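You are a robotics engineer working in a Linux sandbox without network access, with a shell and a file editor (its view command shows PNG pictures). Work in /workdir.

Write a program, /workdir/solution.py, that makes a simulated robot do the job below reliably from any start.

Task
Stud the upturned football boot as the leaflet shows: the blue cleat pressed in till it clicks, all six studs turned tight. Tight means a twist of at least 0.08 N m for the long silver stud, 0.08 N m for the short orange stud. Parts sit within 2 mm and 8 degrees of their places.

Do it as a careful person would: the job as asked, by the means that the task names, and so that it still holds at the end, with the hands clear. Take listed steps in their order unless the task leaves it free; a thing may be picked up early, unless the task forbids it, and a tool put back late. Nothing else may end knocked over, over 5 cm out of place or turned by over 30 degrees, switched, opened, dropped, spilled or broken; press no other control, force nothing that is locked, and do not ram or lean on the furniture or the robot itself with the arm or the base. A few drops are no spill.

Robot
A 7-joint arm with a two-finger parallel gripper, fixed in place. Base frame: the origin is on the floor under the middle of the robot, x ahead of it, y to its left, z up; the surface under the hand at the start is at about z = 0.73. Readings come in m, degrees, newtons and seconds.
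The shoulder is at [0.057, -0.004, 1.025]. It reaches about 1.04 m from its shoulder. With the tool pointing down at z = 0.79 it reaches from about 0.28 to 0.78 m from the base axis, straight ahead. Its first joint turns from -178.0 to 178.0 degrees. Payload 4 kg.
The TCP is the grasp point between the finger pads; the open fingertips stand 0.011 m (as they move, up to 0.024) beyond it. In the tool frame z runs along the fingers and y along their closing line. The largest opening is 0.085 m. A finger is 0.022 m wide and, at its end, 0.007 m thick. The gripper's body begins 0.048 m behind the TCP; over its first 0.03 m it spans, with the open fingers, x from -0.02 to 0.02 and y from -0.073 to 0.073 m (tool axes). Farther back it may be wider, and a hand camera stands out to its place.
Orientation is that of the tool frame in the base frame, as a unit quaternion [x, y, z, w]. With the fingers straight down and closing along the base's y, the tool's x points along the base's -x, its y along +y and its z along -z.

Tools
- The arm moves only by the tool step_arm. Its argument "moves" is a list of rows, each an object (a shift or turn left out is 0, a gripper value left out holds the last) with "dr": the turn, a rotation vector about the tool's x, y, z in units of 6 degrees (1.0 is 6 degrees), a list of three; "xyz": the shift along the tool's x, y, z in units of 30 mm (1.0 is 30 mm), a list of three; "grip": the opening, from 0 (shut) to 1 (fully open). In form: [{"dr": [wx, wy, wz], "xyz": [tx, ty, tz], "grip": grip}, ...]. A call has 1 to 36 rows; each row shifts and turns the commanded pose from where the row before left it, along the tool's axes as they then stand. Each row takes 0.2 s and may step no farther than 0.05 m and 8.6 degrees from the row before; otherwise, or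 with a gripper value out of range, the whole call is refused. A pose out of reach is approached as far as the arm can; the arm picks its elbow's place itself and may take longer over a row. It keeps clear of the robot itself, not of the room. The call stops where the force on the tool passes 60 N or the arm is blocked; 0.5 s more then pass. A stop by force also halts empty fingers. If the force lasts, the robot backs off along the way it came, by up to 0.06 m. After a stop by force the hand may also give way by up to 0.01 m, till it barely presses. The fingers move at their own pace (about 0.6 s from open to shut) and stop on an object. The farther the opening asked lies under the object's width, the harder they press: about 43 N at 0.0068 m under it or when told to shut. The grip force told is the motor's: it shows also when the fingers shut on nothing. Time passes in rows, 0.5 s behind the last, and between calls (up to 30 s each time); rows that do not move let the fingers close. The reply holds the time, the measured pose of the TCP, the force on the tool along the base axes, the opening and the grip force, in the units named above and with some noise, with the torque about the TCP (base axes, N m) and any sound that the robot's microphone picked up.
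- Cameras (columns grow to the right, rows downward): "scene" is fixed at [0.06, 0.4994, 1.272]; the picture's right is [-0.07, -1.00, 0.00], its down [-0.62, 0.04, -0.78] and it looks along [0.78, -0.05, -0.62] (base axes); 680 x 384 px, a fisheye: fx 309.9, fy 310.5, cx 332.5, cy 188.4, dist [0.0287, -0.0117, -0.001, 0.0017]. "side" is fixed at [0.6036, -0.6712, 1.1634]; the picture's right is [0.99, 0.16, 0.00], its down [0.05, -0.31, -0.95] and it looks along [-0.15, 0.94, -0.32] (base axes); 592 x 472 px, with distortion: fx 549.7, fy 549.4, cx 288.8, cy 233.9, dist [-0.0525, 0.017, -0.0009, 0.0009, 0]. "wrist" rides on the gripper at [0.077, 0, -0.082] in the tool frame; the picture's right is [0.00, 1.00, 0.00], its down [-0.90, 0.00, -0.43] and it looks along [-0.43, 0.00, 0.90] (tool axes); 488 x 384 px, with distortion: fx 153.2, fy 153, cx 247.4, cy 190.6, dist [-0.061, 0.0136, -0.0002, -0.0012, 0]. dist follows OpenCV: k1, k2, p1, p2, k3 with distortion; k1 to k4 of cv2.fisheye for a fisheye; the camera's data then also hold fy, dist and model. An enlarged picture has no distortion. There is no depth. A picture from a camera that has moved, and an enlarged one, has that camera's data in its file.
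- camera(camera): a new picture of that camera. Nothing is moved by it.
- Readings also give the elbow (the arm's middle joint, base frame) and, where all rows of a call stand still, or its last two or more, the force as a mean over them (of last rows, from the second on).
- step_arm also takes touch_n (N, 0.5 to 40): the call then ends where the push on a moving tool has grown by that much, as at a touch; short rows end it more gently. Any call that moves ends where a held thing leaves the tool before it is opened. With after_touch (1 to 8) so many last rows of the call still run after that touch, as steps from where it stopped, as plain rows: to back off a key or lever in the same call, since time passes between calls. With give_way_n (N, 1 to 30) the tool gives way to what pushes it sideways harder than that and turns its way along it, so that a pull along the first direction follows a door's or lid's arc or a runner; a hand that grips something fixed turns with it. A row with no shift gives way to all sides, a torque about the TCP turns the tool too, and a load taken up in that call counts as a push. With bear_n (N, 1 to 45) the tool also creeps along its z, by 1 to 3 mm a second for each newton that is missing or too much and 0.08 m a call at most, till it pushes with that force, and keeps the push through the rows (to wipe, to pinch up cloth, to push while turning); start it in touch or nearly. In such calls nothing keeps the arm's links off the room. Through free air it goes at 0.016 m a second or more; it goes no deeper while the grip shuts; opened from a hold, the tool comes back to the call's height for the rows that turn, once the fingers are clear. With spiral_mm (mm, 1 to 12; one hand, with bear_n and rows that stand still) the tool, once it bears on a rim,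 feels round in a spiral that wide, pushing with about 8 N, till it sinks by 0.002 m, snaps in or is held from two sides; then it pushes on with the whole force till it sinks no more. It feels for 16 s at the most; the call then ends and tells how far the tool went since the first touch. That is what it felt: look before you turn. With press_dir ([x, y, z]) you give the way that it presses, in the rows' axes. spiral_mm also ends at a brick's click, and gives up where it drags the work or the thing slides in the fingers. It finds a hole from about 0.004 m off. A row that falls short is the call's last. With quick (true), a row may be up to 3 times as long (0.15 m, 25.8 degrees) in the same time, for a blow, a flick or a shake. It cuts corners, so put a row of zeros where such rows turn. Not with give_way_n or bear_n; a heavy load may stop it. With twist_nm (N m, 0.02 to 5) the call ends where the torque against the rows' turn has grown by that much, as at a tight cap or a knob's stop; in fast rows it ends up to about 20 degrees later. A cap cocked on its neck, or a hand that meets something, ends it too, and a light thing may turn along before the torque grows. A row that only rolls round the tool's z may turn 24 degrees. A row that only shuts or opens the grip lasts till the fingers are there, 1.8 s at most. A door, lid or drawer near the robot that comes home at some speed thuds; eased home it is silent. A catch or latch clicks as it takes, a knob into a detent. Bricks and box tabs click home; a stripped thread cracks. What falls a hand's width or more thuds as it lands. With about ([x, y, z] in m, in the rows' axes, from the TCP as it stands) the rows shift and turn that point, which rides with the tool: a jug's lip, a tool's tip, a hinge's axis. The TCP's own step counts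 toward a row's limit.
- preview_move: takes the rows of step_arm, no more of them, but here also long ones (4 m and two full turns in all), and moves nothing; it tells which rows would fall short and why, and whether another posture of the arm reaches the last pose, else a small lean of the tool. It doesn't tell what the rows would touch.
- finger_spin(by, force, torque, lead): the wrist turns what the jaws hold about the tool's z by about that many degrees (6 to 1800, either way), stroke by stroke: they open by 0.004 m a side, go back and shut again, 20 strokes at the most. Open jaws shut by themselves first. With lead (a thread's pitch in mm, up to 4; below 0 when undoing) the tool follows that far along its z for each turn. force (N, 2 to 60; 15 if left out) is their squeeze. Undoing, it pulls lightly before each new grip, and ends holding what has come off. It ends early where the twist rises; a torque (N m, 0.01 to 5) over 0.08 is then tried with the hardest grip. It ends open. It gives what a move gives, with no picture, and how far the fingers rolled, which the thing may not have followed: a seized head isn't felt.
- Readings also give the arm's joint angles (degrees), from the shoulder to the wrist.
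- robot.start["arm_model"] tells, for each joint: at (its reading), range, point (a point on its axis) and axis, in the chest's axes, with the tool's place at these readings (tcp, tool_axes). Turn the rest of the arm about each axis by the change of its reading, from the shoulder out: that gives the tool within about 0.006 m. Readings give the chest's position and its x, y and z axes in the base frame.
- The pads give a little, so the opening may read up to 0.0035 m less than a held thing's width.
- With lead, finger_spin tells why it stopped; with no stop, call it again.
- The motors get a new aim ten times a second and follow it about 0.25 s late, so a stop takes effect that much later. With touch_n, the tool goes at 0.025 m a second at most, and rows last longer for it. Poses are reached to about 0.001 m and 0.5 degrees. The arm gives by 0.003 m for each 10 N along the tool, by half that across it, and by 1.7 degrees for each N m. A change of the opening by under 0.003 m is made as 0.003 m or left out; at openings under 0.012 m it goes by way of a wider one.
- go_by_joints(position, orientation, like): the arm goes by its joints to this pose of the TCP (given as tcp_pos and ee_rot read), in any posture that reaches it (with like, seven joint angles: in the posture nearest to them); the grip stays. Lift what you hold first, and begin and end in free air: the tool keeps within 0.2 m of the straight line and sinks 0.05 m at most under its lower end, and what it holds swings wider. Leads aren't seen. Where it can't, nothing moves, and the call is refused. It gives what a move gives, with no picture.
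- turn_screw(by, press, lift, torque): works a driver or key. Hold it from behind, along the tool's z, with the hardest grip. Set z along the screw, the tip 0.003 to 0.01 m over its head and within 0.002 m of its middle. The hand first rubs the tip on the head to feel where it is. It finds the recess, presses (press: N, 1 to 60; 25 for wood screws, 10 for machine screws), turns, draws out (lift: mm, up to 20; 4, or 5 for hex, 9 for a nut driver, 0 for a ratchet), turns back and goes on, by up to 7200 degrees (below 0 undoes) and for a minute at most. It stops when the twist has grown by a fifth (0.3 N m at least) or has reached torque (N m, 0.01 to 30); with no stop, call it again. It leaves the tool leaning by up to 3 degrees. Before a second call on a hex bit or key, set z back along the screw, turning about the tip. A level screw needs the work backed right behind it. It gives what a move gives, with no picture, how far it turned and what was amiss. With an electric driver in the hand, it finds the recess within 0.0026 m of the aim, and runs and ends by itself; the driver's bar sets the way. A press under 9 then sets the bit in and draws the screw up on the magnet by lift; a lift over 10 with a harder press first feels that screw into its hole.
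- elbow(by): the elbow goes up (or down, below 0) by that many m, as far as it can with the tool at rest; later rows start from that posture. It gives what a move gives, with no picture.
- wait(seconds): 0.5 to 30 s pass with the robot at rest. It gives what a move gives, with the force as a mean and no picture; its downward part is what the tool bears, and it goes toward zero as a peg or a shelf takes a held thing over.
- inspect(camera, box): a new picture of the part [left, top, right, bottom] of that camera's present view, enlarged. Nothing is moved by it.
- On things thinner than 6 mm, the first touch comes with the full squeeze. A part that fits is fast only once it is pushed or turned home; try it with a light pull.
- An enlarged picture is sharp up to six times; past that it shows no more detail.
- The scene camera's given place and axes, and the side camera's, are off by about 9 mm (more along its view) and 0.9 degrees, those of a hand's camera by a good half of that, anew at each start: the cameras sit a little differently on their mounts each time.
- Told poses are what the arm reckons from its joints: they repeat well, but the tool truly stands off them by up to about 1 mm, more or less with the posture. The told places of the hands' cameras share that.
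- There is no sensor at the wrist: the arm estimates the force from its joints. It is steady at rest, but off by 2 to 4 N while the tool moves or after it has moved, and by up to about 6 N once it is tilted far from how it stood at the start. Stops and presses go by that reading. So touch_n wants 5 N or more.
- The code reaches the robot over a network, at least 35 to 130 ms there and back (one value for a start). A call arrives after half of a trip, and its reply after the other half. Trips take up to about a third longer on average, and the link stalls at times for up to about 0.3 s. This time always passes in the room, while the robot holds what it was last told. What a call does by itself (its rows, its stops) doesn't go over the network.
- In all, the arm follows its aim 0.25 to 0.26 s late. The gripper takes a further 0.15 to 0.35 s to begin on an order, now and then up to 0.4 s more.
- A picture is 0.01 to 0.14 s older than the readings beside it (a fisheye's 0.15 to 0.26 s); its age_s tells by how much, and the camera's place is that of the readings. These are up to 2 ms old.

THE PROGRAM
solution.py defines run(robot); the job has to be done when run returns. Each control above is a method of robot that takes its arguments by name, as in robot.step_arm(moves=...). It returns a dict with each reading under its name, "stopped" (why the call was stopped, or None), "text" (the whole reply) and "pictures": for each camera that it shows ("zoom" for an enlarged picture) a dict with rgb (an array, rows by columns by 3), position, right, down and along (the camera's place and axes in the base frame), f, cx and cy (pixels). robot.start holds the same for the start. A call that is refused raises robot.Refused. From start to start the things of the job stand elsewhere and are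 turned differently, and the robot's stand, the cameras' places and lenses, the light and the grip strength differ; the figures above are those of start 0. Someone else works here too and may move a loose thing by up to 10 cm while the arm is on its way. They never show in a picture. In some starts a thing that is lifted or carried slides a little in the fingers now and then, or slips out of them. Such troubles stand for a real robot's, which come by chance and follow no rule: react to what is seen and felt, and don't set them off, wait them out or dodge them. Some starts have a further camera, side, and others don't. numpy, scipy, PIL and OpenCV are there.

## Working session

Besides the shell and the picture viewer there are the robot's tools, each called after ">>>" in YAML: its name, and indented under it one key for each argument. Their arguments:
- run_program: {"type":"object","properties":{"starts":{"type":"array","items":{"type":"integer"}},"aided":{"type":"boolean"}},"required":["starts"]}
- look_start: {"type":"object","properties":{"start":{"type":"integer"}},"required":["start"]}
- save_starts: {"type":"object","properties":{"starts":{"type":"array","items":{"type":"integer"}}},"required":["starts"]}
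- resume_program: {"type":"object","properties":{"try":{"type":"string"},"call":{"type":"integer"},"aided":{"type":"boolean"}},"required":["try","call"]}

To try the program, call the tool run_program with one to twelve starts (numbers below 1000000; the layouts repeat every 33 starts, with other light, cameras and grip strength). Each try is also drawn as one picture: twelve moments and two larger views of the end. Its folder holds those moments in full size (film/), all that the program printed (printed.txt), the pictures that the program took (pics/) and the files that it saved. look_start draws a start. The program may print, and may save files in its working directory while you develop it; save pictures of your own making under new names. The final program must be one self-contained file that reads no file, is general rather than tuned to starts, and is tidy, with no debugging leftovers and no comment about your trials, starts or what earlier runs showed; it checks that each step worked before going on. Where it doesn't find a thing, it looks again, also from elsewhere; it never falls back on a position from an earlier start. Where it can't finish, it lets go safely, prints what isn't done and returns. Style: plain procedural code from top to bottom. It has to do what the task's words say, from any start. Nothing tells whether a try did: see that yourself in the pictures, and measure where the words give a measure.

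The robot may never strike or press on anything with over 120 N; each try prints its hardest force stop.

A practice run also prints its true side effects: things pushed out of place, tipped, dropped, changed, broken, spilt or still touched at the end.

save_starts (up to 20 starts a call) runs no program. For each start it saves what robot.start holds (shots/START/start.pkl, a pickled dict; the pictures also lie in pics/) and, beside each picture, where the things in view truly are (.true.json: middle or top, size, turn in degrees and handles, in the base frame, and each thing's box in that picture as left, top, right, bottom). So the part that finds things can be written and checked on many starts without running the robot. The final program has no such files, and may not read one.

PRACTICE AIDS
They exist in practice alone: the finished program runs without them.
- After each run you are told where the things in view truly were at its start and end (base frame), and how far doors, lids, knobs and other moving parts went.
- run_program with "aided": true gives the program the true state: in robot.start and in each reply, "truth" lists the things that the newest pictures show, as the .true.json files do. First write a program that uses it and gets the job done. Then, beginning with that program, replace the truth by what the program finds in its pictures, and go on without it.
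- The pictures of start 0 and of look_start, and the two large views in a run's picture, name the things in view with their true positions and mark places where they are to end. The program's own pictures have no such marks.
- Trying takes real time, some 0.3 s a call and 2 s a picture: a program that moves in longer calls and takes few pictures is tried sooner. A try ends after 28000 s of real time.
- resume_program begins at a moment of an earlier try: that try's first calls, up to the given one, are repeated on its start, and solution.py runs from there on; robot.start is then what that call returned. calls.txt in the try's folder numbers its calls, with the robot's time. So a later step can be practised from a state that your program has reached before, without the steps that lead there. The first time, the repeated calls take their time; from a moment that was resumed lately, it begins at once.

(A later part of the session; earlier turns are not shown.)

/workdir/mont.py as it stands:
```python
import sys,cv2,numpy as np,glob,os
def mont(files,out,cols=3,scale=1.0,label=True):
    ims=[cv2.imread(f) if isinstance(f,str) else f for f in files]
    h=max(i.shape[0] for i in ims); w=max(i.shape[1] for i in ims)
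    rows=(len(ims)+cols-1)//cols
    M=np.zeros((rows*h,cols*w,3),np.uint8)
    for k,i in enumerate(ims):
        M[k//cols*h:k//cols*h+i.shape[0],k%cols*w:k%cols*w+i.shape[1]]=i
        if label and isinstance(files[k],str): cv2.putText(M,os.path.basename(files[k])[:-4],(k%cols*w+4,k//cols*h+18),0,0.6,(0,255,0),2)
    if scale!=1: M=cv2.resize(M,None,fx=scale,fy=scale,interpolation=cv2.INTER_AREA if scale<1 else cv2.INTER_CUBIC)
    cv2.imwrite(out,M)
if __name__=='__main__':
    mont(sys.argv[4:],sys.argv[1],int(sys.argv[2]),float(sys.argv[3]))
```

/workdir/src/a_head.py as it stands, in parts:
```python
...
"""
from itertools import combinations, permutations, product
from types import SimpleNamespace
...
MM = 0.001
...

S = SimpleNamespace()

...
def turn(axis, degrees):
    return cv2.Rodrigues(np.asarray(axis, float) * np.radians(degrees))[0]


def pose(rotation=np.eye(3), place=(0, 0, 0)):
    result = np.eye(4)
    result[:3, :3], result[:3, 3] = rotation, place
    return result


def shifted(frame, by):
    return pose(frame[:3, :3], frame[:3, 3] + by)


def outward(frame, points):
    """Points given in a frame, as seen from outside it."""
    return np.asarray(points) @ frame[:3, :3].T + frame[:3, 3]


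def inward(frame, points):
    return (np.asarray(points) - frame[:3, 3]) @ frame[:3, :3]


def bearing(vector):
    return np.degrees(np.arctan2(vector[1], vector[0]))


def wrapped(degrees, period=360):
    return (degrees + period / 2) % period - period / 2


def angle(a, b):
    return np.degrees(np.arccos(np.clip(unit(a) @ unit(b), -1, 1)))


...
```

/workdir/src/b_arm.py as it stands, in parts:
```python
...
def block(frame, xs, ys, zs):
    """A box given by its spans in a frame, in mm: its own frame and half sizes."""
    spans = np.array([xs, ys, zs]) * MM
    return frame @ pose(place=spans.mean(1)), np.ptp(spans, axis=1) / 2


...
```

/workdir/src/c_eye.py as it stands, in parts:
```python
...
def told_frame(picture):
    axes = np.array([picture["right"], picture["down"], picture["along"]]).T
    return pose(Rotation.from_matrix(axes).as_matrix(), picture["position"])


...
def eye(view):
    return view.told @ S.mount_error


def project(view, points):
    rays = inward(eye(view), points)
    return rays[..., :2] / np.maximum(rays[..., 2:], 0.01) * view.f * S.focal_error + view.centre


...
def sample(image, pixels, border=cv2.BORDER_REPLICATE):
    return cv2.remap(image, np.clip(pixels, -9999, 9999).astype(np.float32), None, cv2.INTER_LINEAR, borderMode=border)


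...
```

View /workdir/v/a.png

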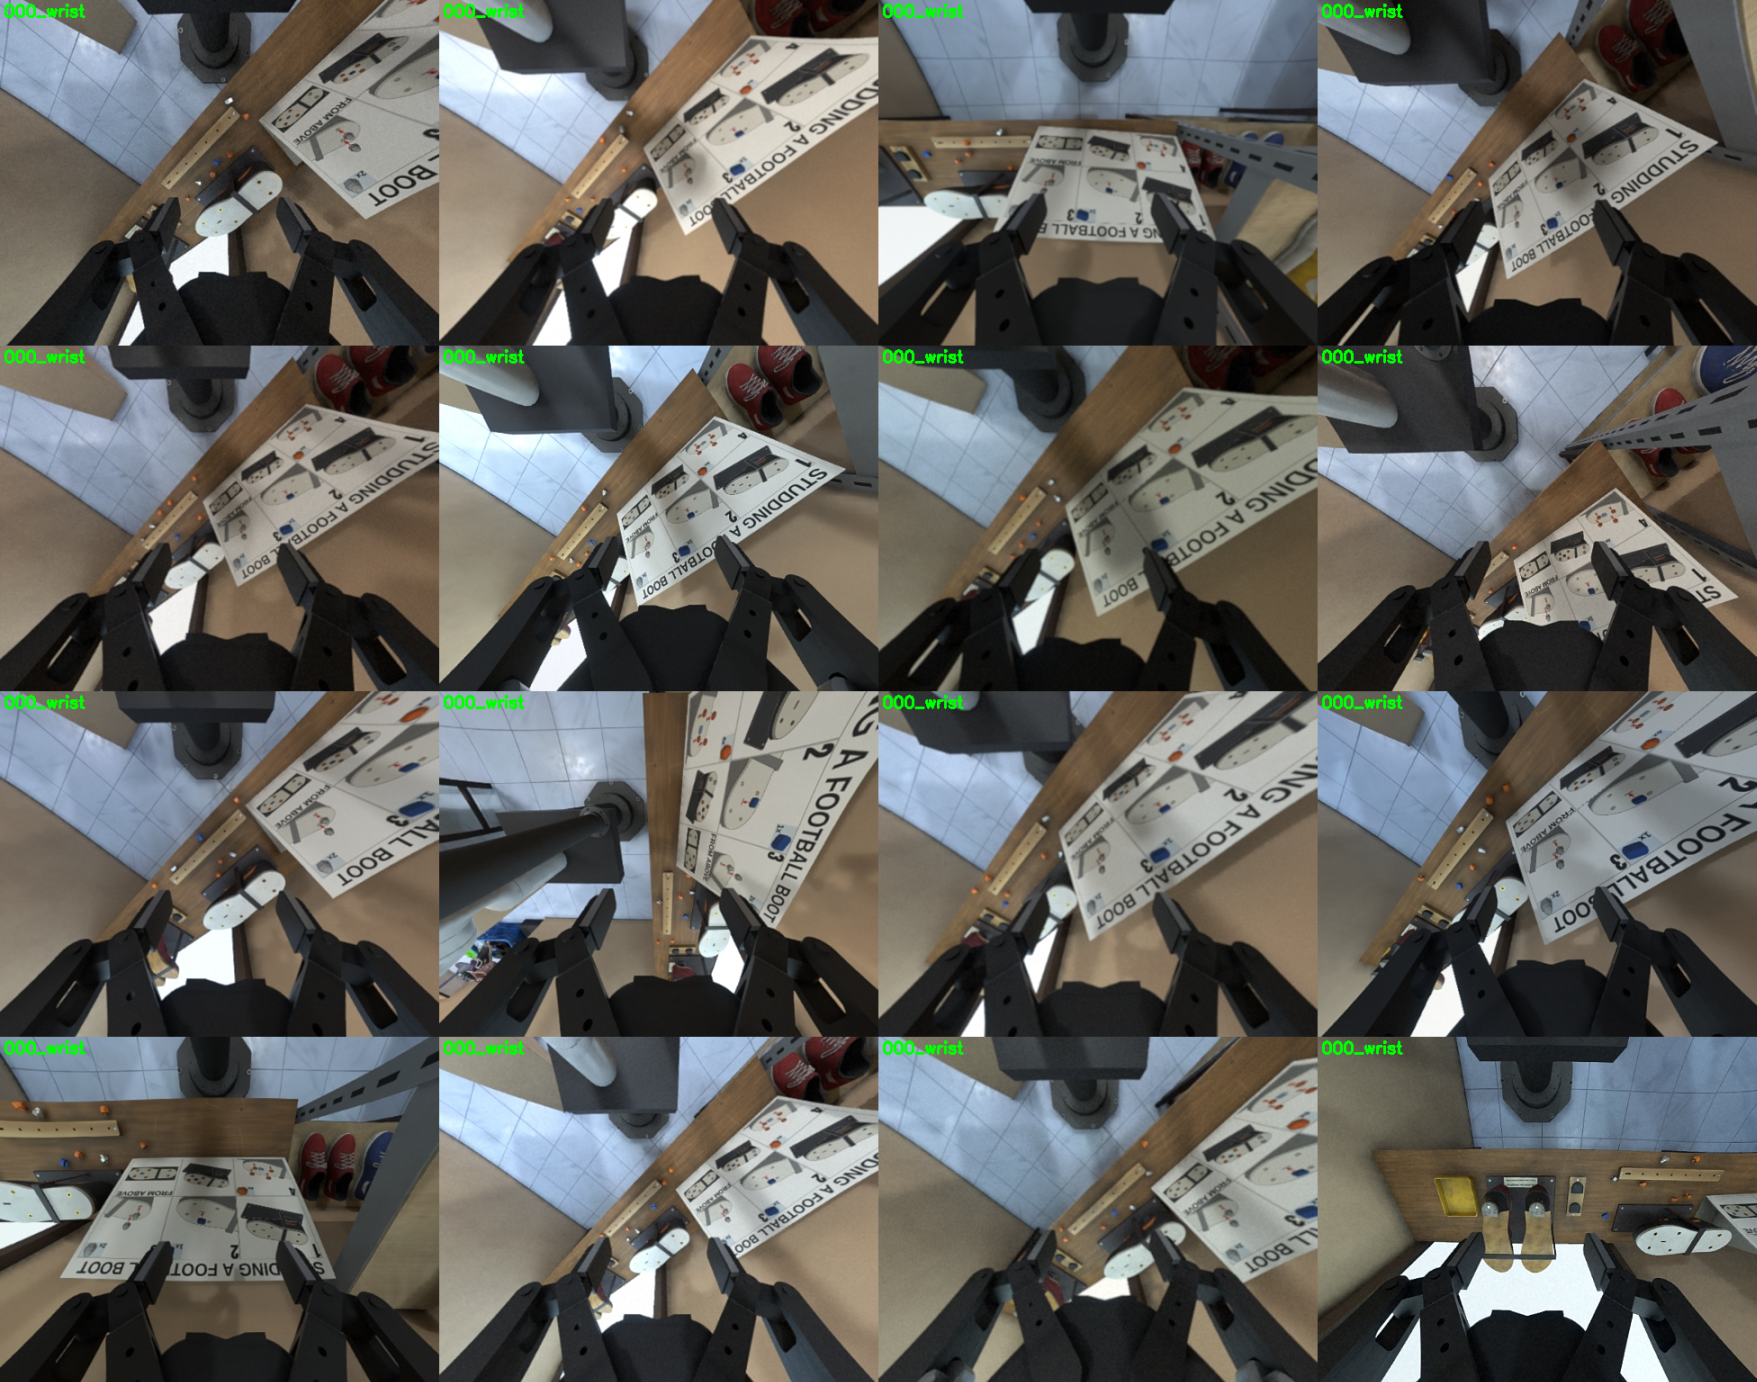

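```bash
cd /workdir && cat > dev/off.py <<'E'
import sys,pickle,json,glob,os
sys.path.insert(0,'/workdir')
for f in sorted(glob.glob('/workdir/src/*.py')): exec(compile(open(f).read(),f,'exec'))
from mont import mont
np.set_printoptions(precision=2,suppress=True,linewidth=200)
def load(run):
    L=pickle.load(open(f'/workdir/runs/{run}/log.pkl','rb'))
    vars(S).clear(); vars(S).update(L['S']); S.hand_shapes={}
    V=[]
    for v in L['views']:
        v=dict(v)
        if isinstance(v['rgb'],bytes): v['rgb']=cv2.imdecode(np.frombuffer(v['rgb'],np.uint8),1)
        v['rgb']=v['rgb'].astype(np.float32); V.append(SimpleNamespace(**v))
    return V
def bgr(v): return np.ascontiguousarray(np.clip(getattr(v,'rgb',v),0,255).astype(np.uint8)[...,::-1])
def things(s):
    T={}
    for f in glob.glob(f'/workdir/shots/{s}/pics/*.true.json'):
        for t in json.load(open(f))['things']: T[(t['name'],tuple(t['centre']))]=t
    return list(T.values())
def wide(pic,scale=1.0):
    K=np.array([[pic['f'],0,pic['cx']],[0,pic.get('fy',pic['f']),pic['cy']],[0,0,1]])
    K2=K.copy(); K2[1,1]=K2[0,0]; K2[:2]*=scale
    h,w=pic['rgb'].shape[:2]; size=(int(w*scale),int(h*scale)); d=np.array(pic.get('dist',np.zeros(5)),float)
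    m=(cv2.fisheye if len(d)==4 else cv2).initUndistortRectifyMap(K,d,np.eye(3),K2,size,cv2.CV_32FC1)
    return SimpleNamespace(rgb=cv2.remap(pic['rgb'],*m,1).astype(np.float32),told=told_frame(pic),f=K2[0,0],centre=K2[:2,2])
def poly(im,v,pts,col=(0,255,0),closed=True,s=1):
    cv2.polylines(im,[np.round(((project(v,pts)+.5)*s-.5)*16).astype(np.int32)],closed,col,1,cv2.LINE_AA,4)
E
cat > dev/l1.py <<'E'
exec(open('/workdir/dev/off.py').read())
ims=[]
for s in (0,2,16):
    V=load(f'012_start{s}'); st=pickle.load(open(f'shots/{s}/start.pkl','rb'))
    t=[t for t in things(s) if 'leaf' in t['name']][0]
    F=pose(turn(Z,t['yaw']),np.r_[t['centre'][:2],.73])
    print(s,inward(S.rack,F[:3,3]),t['yaw']-bearing(S.rack[:3,0]))
    me=S.mount_error
    for c in ('wrist','side'):
        S.mount_error=me if c=='wrist' else pose()
        v=wide(st['pictures'][c],1.5); im=bgr(v)
        poly(im,v,outward(F,[[-.21,-.0965,0.003],[.21,-.0965,0.003],[.21,.05,.265],[-.21,.05,.265]]))
        poly(im,v,outward(F,[[-.21,-.0965,0],[.21,-.0965,0],[.21,.0965,0],[-.21,.0965,0]]),(0,0,255))
        ims.append(im)
mont(ims,'v/a.png',2,.8)
E
python3 dev/l1.py
```

```text
0 [-0.4   0.16 -0.02] -0.2128099464027926
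2 [-0.39  0.07 -0.02] -4.124469427710494
16 [-0.39  0.13 -0.02] -1.798738775988546
```

View /workdir/v/a.png

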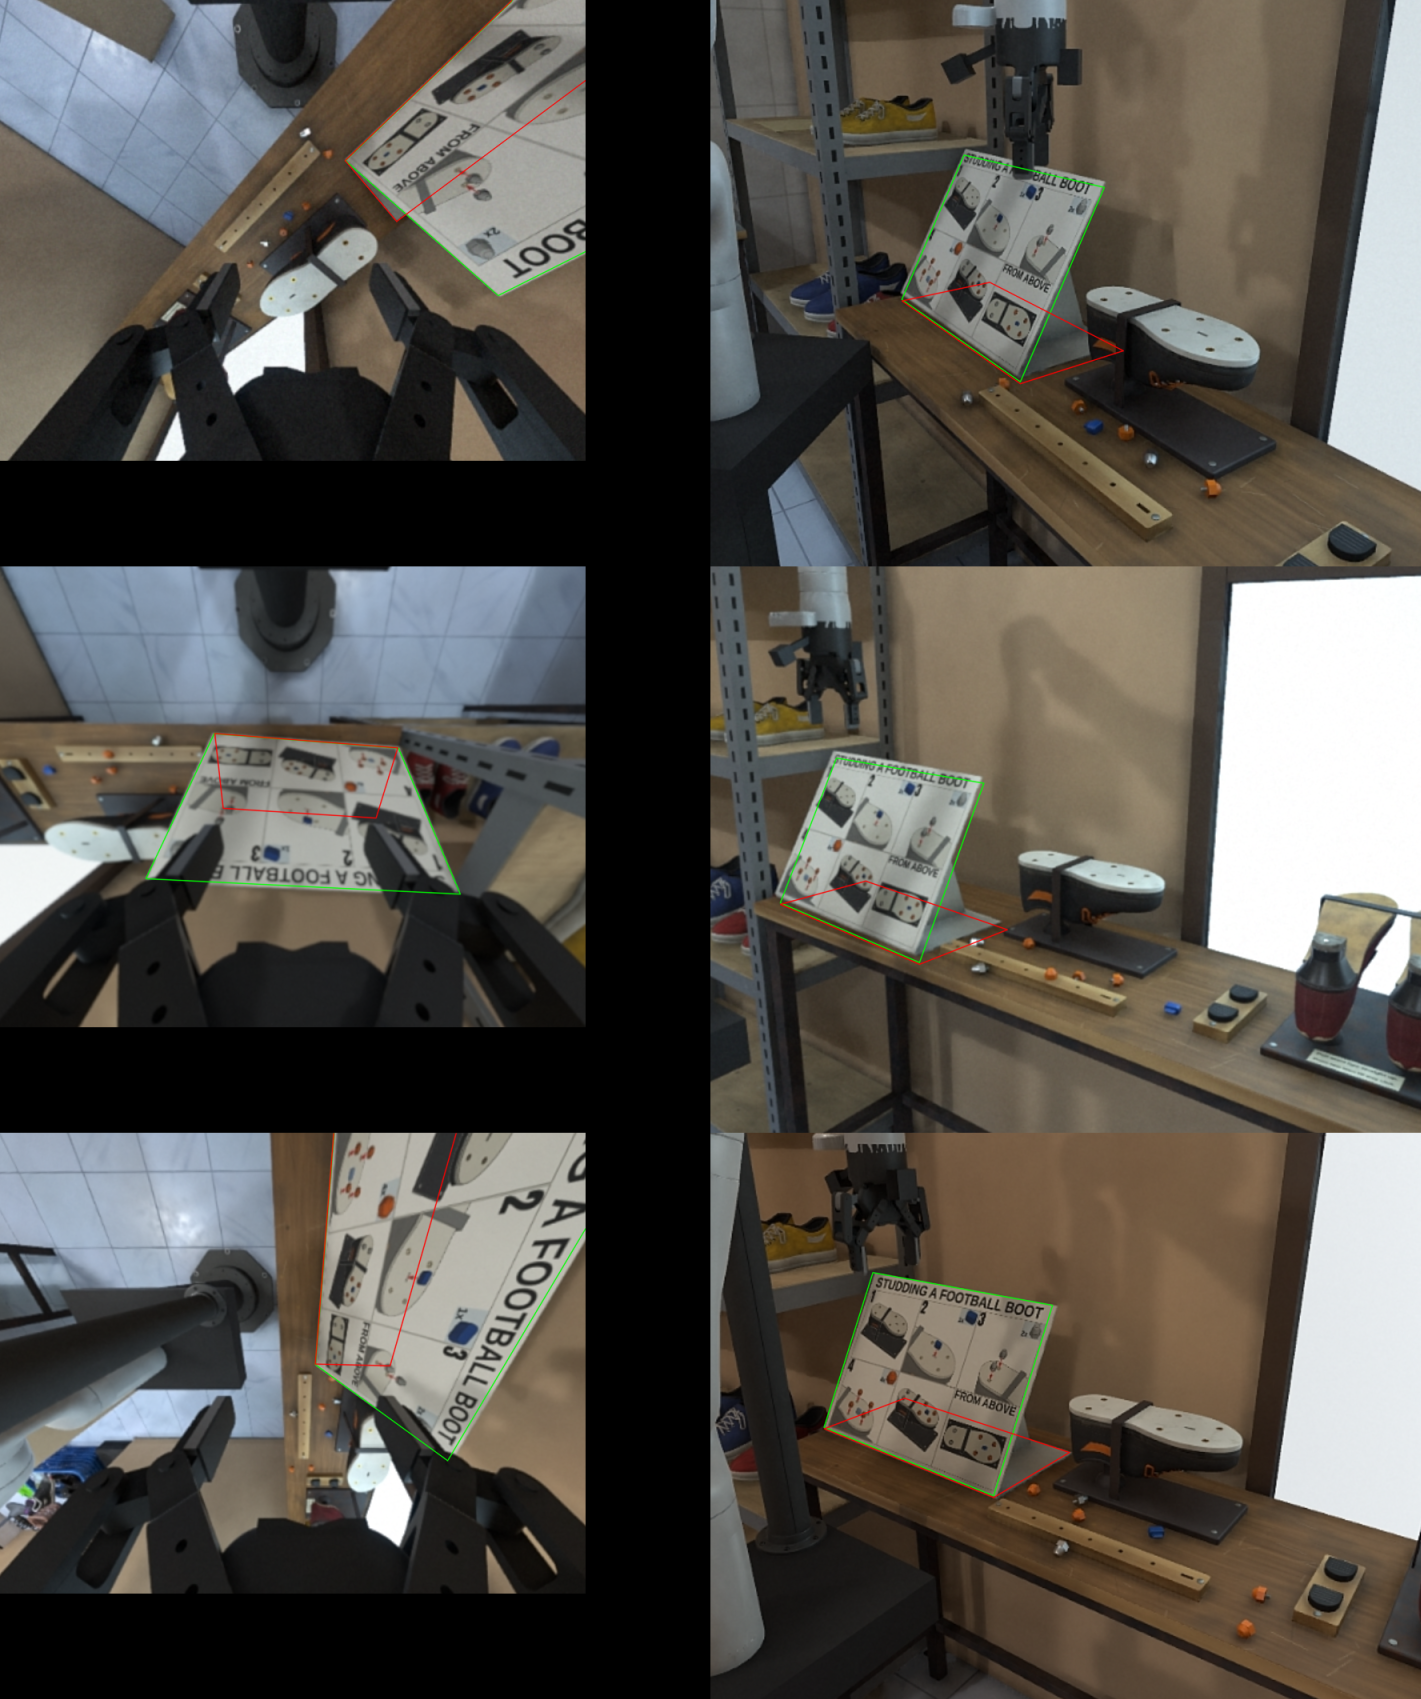

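```bash
cd /workdir && cat > dev/l2.py <<'E'
exec(open('/workdir/dev/off.py').read())
a=[];b=[]
for s in (0,2,16):
    V=load(f'012_start{s}')
    a+=[bgr(v) for v in V if getattr(v,'tag','')=='survey']
    b+=[bgr(v)[92:292,144:344] for v in V if getattr(v,'tag','')=='part']
    print([v.rgb.shape for v in V][-1], V[-1].f)
mont(a,'v/a.png',3,1.0); mont(b,'v/b.png',6,1.3)
E
python3 dev/l2.py
```

```text
(385, 488, 3) 912.7
(385, 488, 3) 911.7
(385, 488, 3) 912.7
```

View /workdir/v/a.png

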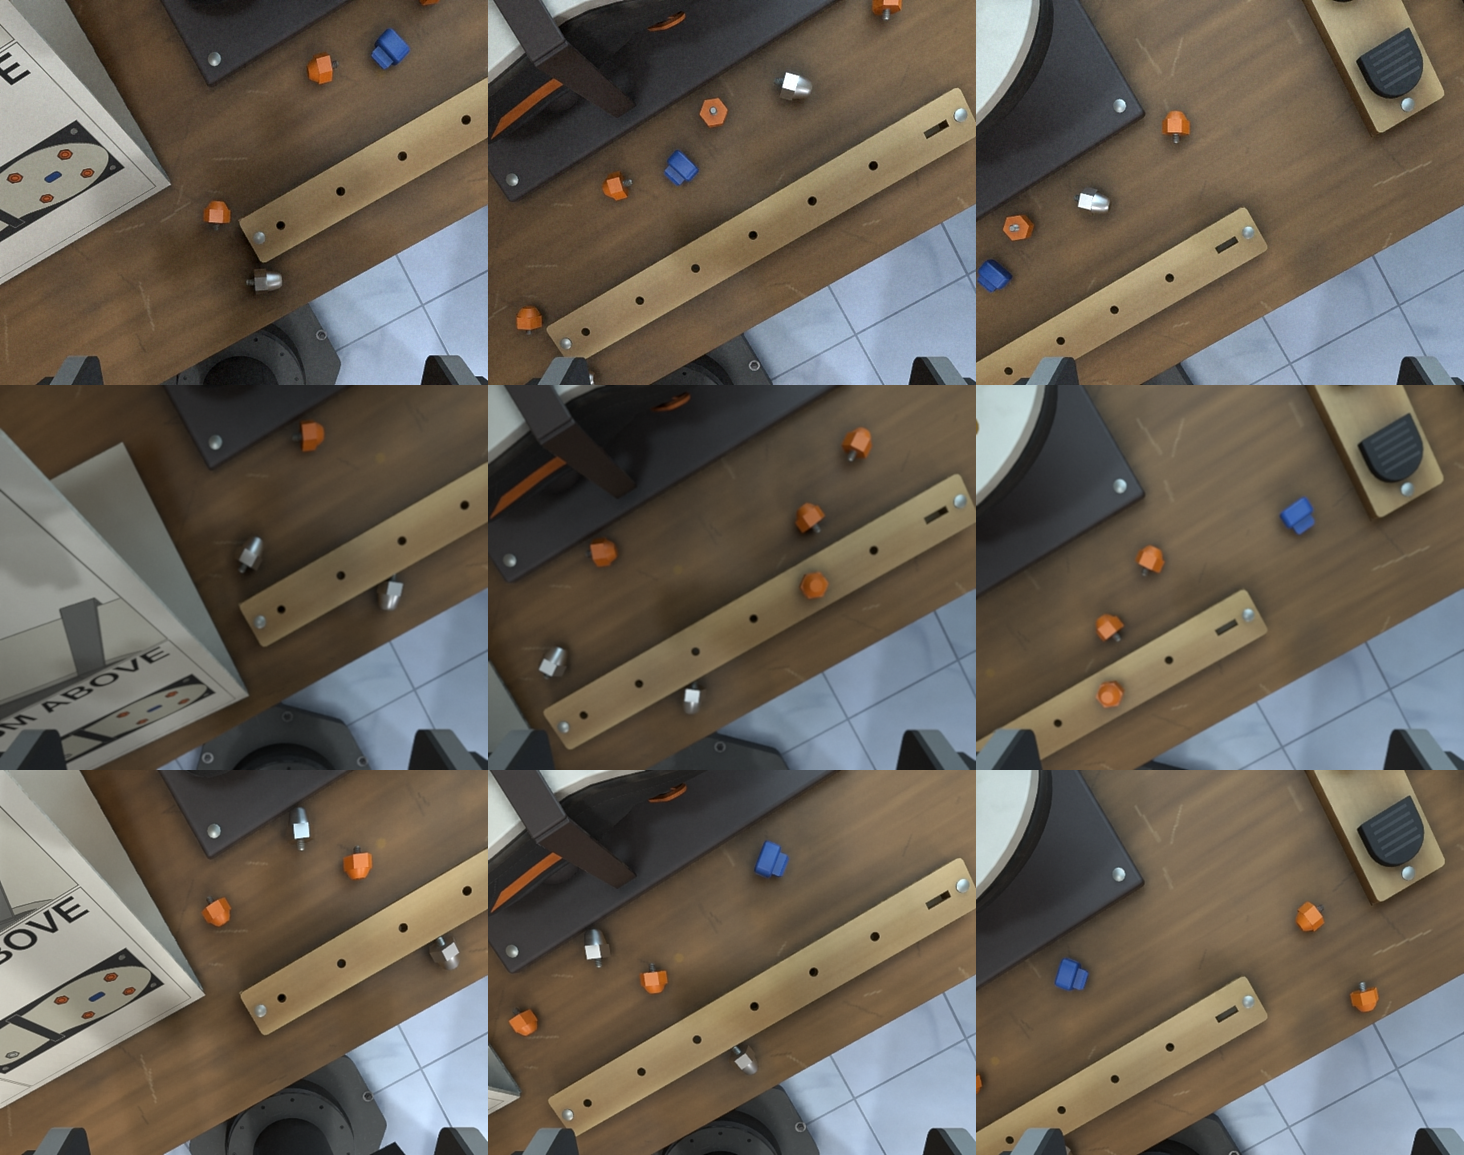

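View /workdir/v/b.png

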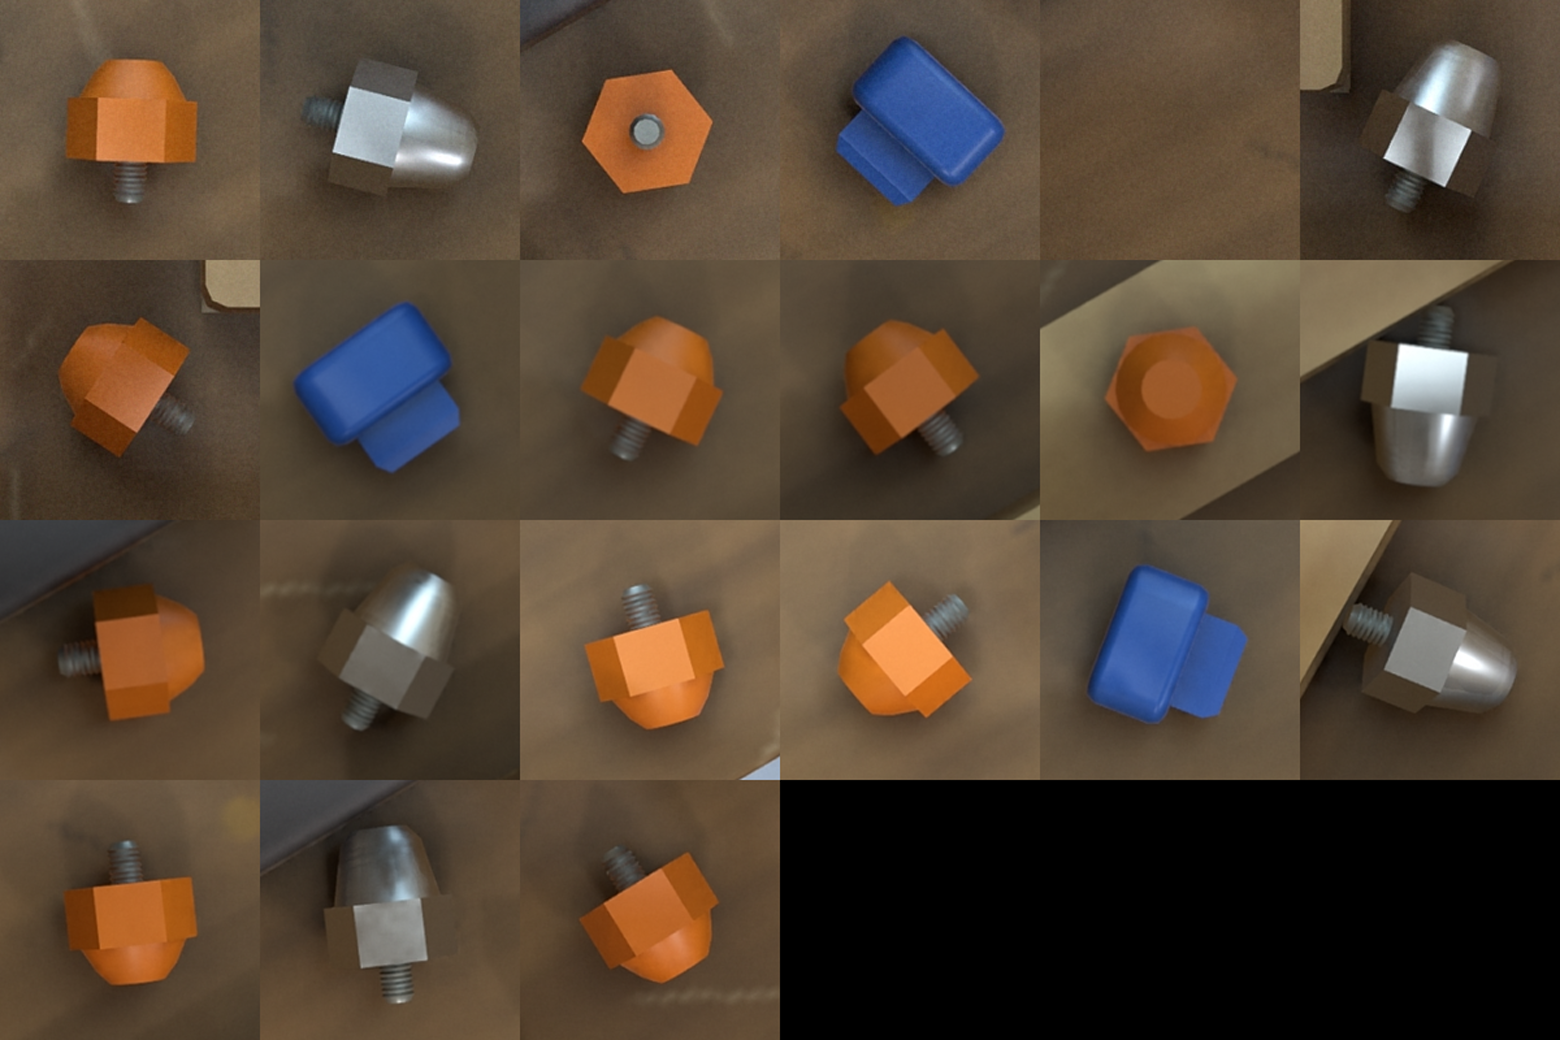

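```bash
cd /workdir && cat > src/d_fit.py <<'E'

# ---------------------------------------------------------------- the parts' shapes and their poses in a picture

def lathed(profile, corners=20):
    return np.array([turn(Z, 360 * k / corners) @ [r, 0, z] for r, z in profile for k in range(corners)]) * MM


def mirrored(corners):
    return np.array([np.multiply(corner, (x, y, 1)) for corner in corners for x in (-1, 1) for y in (-1, 1)]) * MM


@lru_cache
def shape(kind):
    """A part as convex solids, with its edges cut into short bits.

    The origin is the middle of the face that seats on the sole; the thread or tang points along -z.
    """
    if kind == CLEAT:
        ball = lathed([(2.5 * np.cos(a), 2.5 * np.sin(a)) for a in np.radians(range(-90, 91, 30))], 12)
        solids = [mirrored([(7, 1.8, 0), (7, 1.8, -5.5), (6, 0.9, -7)]),
                  (mirrored([(8, 3.5, 2.5), (8, 3.5, 9.5)])[:, None] + ball).reshape(-1, 3)]
    else:
        solids = [lathed([(2.35, 0), (2.35, -5.4), (1.8, -6)]), lathed([(9.24, 0), (9.24, 8.4)], 6), lathed(DOMES[kind])]
    hulls, bits = [ConvexHull(solid) for solid in solids], []
    for hull in hulls:
        for (face, corner), other in np.ndenumerate(hull.neighbors):
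            normals = hull.equations[[face, other], :3]
            if face < other and normals[0] @ normals[1] < 0.9999:
                a, b = hull.points[np.delete(hull.simplices[face], corner)]
                count = int(np.linalg.norm(b - a) / 0.0015) + 1
                bits += [[a + (b - a) * (k + 0.5) / count, (b - a) / count, *normals] for k in range(count)]
    corners = np.vstack([hull.points[hull.vertices] for hull in hulls])
    return SimpleNamespace(corners=corners, middle=(corners.min(0) + corners.max(0)) / 2, bits=np.array(bits),
                           planes=[np.unique(hull.equations.round(6), axis=0) for hull in hulls])


def middle(part):
    return outward(part.pose, shape(part.kind).middle)


def resting(kind, rotation, place, level):
    """The pose of a part that lies on a level with its middle over a place."""
    origin = place - rotation @ shape(kind).middle
    return pose(rotation, np.r_[origin[:2], level - (shape(kind).corners @ rotation[2]).min()])


def behind(planes, points, camera):
    """Which points a convex solid hides from the camera."""
    height, rate = points @ planes[:, :3].T + planes[:, 3] + 0.0001, (camera - points) @ planes[:, :3].T + 1e-12
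    crossing = -height / rate
    return np.where(rate < 0, crossing, 0).max(1, initial=0) < np.where(rate > 0, crossing, 1).min(1, initial=1)


def hidden(boxes, points, camera):
    result = np.zeros(len(points), bool)
    for frame, half in boxes:
        planes = np.c_[np.r_[np.eye(3), -np.eye(3)], -np.r_[half, half]]
        result |= behind(planes, inward(frame, points), inward(frame, camera))
    return result


def fingers(view):
    y = view.width / 2 / MM + 0.7
    return [block(view.hand, (-11.5, 11.5), ys, (-70, 0.5)) for ys in ((y, y + 15), (-y - 15, -y))]


def visible_edges(view, kind, frame):
    """Middles and spans of the bits of a part's outline and creases that the camera sees."""
    camera = eye(view)[:3, 3]
    points, spans, first, second = shape(kind).bits.transpose(1, 0, 2)
    sight = inward(frame, camera) - points
    facing = [(normals * sight).sum(1) > 0 for normals in (first, second)]
    shown = (facing[0] != facing[1]) | (facing[0] & ((first * second).sum(1) < 0.75))
    points, spans = points[shown], spans[shown]
    shown = ~hidden(fingers(view), outward(frame, points), camera)
    for planes in shape(kind).planes:
        shown &= ~behind(planes, points, inward(frame, camera))
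    return outward(frame, points[shown]), spans[shown] @ frame[:3, :3].T


def edge_field(view, near, spread):
    """The picture's edges as doubled directions, faint and strong ones alike, smeared over a spread in m."""
    scale = view.f / np.linalg.norm(near - eye(view)[:3, 3])
    fine = max(0.8, 0.0002 * scale)
    smooth = np.log(cv2.GaussianBlur(view.rgb, None, fine) + 12) * fine * 2.5 / 8
    across, down = cv2.Sobel(smooth, -1, 1, 0), cv2.Sobel(smooth, -1, 0, 1)
    field = np.dstack([(down ** 2 - across ** 2).sum(2), -2 * (across * down).sum(2)])
    field /= 2 * (cv2.GaussianBlur((across ** 2 + down ** 2).sum(2), None, 3 * fine) + 0.0015)[..., None]
    return cv2.GaussianBlur(field, None, max(0.3, spread * scale))


def agreement(views, fields, kind, frame, shifts):
    """How well a part's edges fall on those in the pictures, for each of some shifts."""
    total, length = 0, 1e-9
    for view, field in zip(views, fields):
        points, spans = visible_edges(view, kind, frame)
        if len(points):
            pixels = project(view, points)
            steps = (project(view, points + spans) - pixels) @ [1, 1j]
            doubled = steps ** 2 / (np.abs(steps) + 1e-9)
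            moves = project(view, points + shifts[:, None])
            total = total + (sample(field, moves, cv2.BORDER_CONSTANT) * np.c_[doubled.real, doubled.imag]).sum((1, 2))
            length += np.abs(steps).sum()
    return np.zeros(len(shifts)) + total / length


def spaced(directions, reach, step):
    ticks = np.arange(-int(reach / step), int(reach / step) + 1) * step
    return np.array(list(product(ticks, repeat=len(directions)))) @ np.array(directions)


def fit_pose(views, kind, guesses, directions, reach, axes):
    """The best pose near any guess, shifted along directions and turned about axes, and its agreement."""
    def best(frame, shifts):
        scores = agreement(views, fields, kind, frame, shifts)
        return shifted(frame, shifts[scores.argmax()]), scores.max()

    def turned(frame, axis, degrees):
        pivot, rotation = outward(frame, shape(kind).middle), turn(axis, degrees)
        return pose(rotation, pivot - rotation @ pivot) @ frame

    fields = [edge_field(view, guesses[0][:3, 3], 0.0005) for view in views]
    shifts = spaced(directions, reach, 0.0007)
    fits = [best(guess, shifts) for guess in guesses]
    for keep, step in ((10, 0.0004), (5, 0.0002), (3, 0.0001)):
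        fields = [edge_field(view, guesses[0][:3, 3], step / 2) for view in views]
        shifts = spaced(directions, 2.1 * step, step)
        fits = sorted(fits, key=lambda fit: -fit[1])[:keep]
        for axis in axes:
            fits = [max((best(turned(frame, axis, k * step / 0.00014), shifts) for k in range(-2, 3)),
                        key=lambda fit: fit[1]) for frame, _ in fits]
    return max(fits, key=lambda fit: fit[1])
E
python3 - <<'E'
import re
p='/workdir/src/a_head.py'; s=open(p).read()
s=s.replace("from itertools import combinations, permutations, product","from functools import lru_cache\nfrom itertools import product")
s=s.replace("S = SimpleNamespace()",'''CLEAT, SILVER, ORANGE = "blue cleat", "long silver stud", "short orange stud"
DOMES = {SILVER: [(7.6, 8.4), (6.6, 14), (5, 17.8), (3.3, 19)], ORANGE: [(7.6, 8.4), (6.4, 11.5), (4, 14)]}

# The ways in which a part can rest: tilt of its axis, roll about it, and the turn after which it looks the same.
RESTS = {CLEAT: [(90, 90, 360), (90, 0, 360), (180, 0, 180), (58, 90, 360)],
         SILVER: [(90, 30, 360), (104, 30, 360), (180, 0, 60), (44, 30, 360)],
         ORANGE: [(90, 30, 360), (122, 30, 360), (180, 0, 60), (44, 30, 360)]}

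S = SimpleNamespace()''')
open(p,'w').write(s)
E
cat > dev/f1.py <<'E'
exec(open('/workdir/dev/off.py').read())
import time
KIND=lambda n: CLEAT if 'cleat' in n else SILVER if 'silver' in n else ORANGE
def draw(v,kind,F,half=80,s=2):
    c=project(v,outward(F,shape(kind).middle)).round().astype(int)
    im=cv2.resize(cv2.getRectSubPix(bgr(v),(2*half+1,2*half+1),tuple(map(float,c))),None,fx=s,fy=s,interpolation=cv2.INTER_CUBIC)
    p,sp=visible_edges(v,kind,F)
    for q in (project(v,p)-c+half+.5)*s-.5: cv2.circle(im,tuple((q*16).astype(int)),14,(0,255,0),-1,cv2.LINE_AA,4)
    return im
if __name__=='__main__':
  ims=[]; rng=np.random.default_rng(0)
  for s in (0,2,16):
    V=load(f'012_start{s}')
    for v in V:
        if getattr(v,'tag','')!='part': continue
        t=v.truth; k=KIND(t['name']); c=np.array(t['centre'])+rng.uniform(-3,3,3)*MM; t0=time.time()
        lev=S.rack[2,3]-.016
        G=[resting(k,turn(Z,y)@turn(Y,tilt)@turn(Z,roll),c,lev) for tilt,roll,per in RESTS[k] for y in range(0,per,10)]
        if t['tilt']==0: G+=[resting(k,turn(Z,y),c,lev+.01) for y in range(0,60,10)]
        F,sc=fit_pose([v],k,G,[X,Y],.008,[Z])
        print(s,k,'%.2f'%sc,(outward(F,shape(k).middle)-t['centre'])/MM,round(angle(F[:3,2],Z)),t['tilt'],round(wrapped(bearing(F[:3,2])-t['yaw']),1),'%.1fs'%(time.time()-t0))
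        ims.append(draw(v,k,F))
  mont(ims,'v/a.png',6,.9)
E
python3 dev/f1.py
```

```text
0 short orange stud 0.81 [ 0.32 -0.38  0.31] 90 90 0.6 1.0s
0 long silver stud 0.71 [-0.    0.68  0.31] 90 90 0.0 0.7s
0 short orange stud 1.22 [-0.06  0.58  0.31] 180 180 149.6 0.7s
0 blue cleat 0.77 [0.11 0.4  0.31] 90 90 -89.9 0.6s
0 short orange stud 0.10 [-2.36 -6.8   0.31] 90 90 -77.6 0.8s
0 long silver stud 0.74 [ 0.15 -0.42  0.31] 90 90 90.0 0.7s
0 short orange stud 0.78 [ 0.2  -0.16  0.31] 90 90 -0.6 0.8s
2 blue cleat 0.86 [-0.75  1.02  1.5 ] 90 90 -89.3 0.5s
2 short orange stud 0.76 [-0.61  0.4   1.5 ] 90 90 -0.7 0.7s
2 short orange stud 0.77 [-0.81  0.31  1.5 ] 90 90 -0.9 0.7s
2 short orange stud 0.88 [-0.37  0.03  1.5 ] 0 0 -99.0 0.7s
2 long silver stud 0.71 [-0.57  1.05  1.5 ] 90 92 -88.1 0.8s
2 short orange stud 0.76 [-0.48  0.64  1.5 ] 90 90 -168.1 0.8s
2 long silver stud 0.73 [-0.15  0.03  1.5 ] 90 90 0.4 0.8s
16 short orange stud 0.81 [-0.03  0.13 -0.8 ] 90 90 0.0 1.1s
16 short orange stud 0.85 [ 0.14  0.96 -0.8 ] 90 90 -0.7 1.0s
16 blue cleat 0.80 [-0.3  0.4 -0.8] 90 90 -89.4 0.7s
16 long silver stud 0.86 [ 0.14  0.96 -0.58] 104 104 -0.6 1.1s
16 short orange stud 0.83 [ 0.12  0.3  -0.8 ] 90 90 -0.3 1.1s
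16 long silver stud 0.66 [-0.52  0.28 -0.8 ] 90 90 -0.3 1.4s
16 short orange stud 0.85 [-0.17  0.79 -0.8 ] 90 90 0.4 1.4s
```

View /workdir/v/a.png

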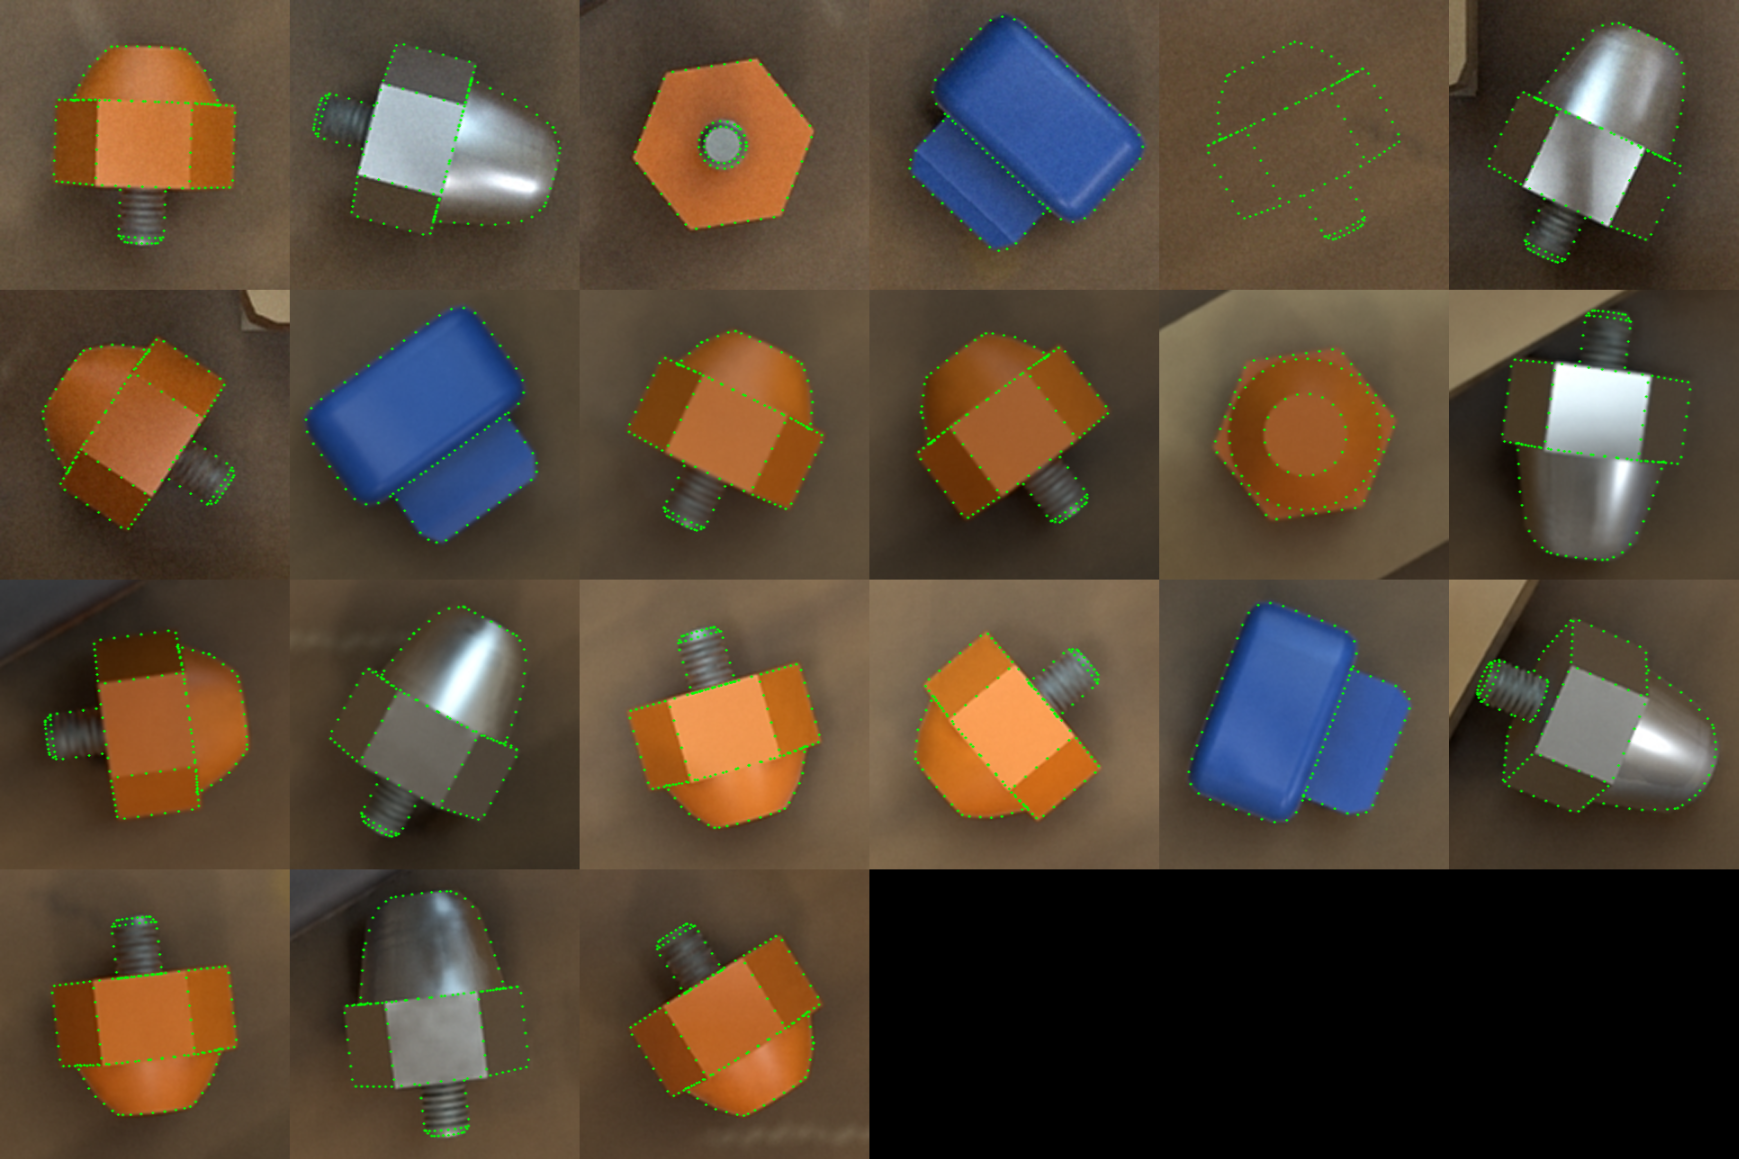

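```bash
cd /workdir && cat > dev/f2.py <<'E'
__name__='x'
exec(open('/workdir/dev/f1.py').read())
src=open('/workdir/src/d_fit.py').read()
D=[]
for s in (0,2,16):
    V=load(f'012_start{s}')
    for v in V:
        if getattr(v,'tag','')!='part': continue
        t=v.truth; k=KIND(t['name']); c=np.array(t['centre']); lev=S.rack[2,3]-.016
        G=[resting(k,turn(Z,y)@turn(Y,tilt)@turn(Z,roll),c,lev) for tilt,roll,per in RESTS[k] for y in range(0,per,10)]
        if t['tilt']==0: G+=[resting(k,turn(Z,y),c,lev+.01) for y in range(0,60,10)]
        F,sc=fit_pose([v],k,G,[X,Y],.003,[Z])
        if sc>.4:
            v.told=eye(v); v.f*=S.focal_error; D.append([v,k,F,None])
S.mount_error=pose(); S.focal_error=1
for d in D: d[3]=edge_field(d[0],d[2][:3,3],.0001)
p=dict(tl=7,tt=1.8,tz=-5.5,cl=6,ct=.9,br=2.5,bl=10.5,bt=6,bh=12,tb=-7,r=2.35,rz=-5.4,rc=1.8,hs=8.4,ho=8.4,hr=9.24,s0=7.6,s1=6.6,s1z=14,s2=5,s2z=17.8,s3=3.3,o0=7.6,o1=6.4,o1z=11.5,o2=4)
def build():
    global DOMES
    t=src.replace("(7, 1.8, 0), (7, 1.8, -5.5), (6, 0.9, -7)","({tl},{tt},0),({tl},{tt},{tz}),({cl},{ct},{tb})".format(**p)).replace("2.5 * np.","%f * np."%p['br'])
    t=t.replace("(8, 3.5, 2.5), (8, 3.5, 9.5)",str([(p['bl']-p['br'],p['bt']-p['br'],z) for z in (p['br'],p['bh']-p['br'])])[1:-1])
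    t=t.replace("(2.35, 0), (2.35, -5.4), (1.8, -6)","({r},0),({r},{rz}),({rc},-6)".format(**p)).replace("(9.24, 0), (9.24, 8.4)","({hr},0),({hr},{hs} if kind==SILVER else {ho})".format(**p))
    DOMES={SILVER:[(p['s0'],p['hs']),(p['s1'],p['s1z']),(p['s2'],p['s2z']),(p['s3'],19)],ORANGE:[(p['o0'],p['ho']),(p['o1'],p['o1z']),(p['o2'],14)]}
    exec(t,globals())
sh=spaced([X,Y],.00031,.0001)
def total(upd=False):
    build(); tot=0
    for d in D:
        a=agreement([d[0]],[d[3]],d[1],d[2],sh); tot+=a.max()
        if upd: d[2]=shifted(d[2],sh[a.argmax()])
    return tot
b=total(); print(b)
for st in (.3,.15,.08):
    for k in p:
        for sg in (1,-1):
            while True:
                p[k]+=sg*st; n=total()
                if n>b+1e-3: b=n
                else: p[k]-=sg*st; break
    b=total(True); print(round(b,2),{k:round(v,2) for k,v in p.items()})
E
time python3 dev/f2.py
```

```text
15.220521520789323
16.39 {'tl': 7.0, 'tt': 2.1, 'tz': -5.2, 'cl': 6.0, 'ct': 2.7, 'br': 2.5, 'bl': 10.5, 'bt': 5.7, 'bh': 12.0, 'tb': -7.0, 'r': 1.15, 'rz': -5.4, 'rc': 1.8, 'hs': 8.7, 'ho': 8.7, 'hr': 9.24, 's0': 7.9, 's1': 6.6, 's1z': 14.0, 's2': 5.3, 's2z': 17.8, 's3': 4.2, 'o0': 7.6, 'o1': 6.4, 'o1z': 11.2, 'o2': 4.0}
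16.58 {'tl': 7.15, 'tt': 2.1, 'tz': -4.9, 'cl': 5.85, 'ct': 3.15, 'br': 2.5, 'bl': 10.35, 'bt': 5.7, 'bh': 11.85, 'tb': -7.15, 'r': 1.15, 'rz': -5.4, 'rc': 1.65, 'hs': 8.7, 'ho': 8.7, 'hr': 9.24, 's0': 7.75, 's1': 6.6, 's1z': 14.3, 's2': 5.3, 's2z': 17.8, 's3': 4.05, 'o0': 7.6, 'o1': 6.4, 'o1z': 11.35, 'o2': 4.15}
16.75 {'tl': 7.15, 'tt': 2.1, 'tz': -4.9, 'cl': 5.85, 'ct': 3.15, 'br': 2.18, 'bl': 10.35, 'bt': 5.7, 'bh': 11.85, 'tb': -7.07, 'r': 1.23, 'rz': -5.4, 'rc': 1.65, 'hs': 8.62, 'ho': 8.7, 'hr': 9.32, 's0': 7.75, 's1': 6.6, 's1z': 14.3, 's2': 5.3, 's2z': 17.8, 's3': 4.05, 'o0': 7.6, 'o1': 6.32, 'o1z': 11.35, 'o2': 4.15}
real	0m23.517s
user	0m23.333s
sys	0m0.372s
```

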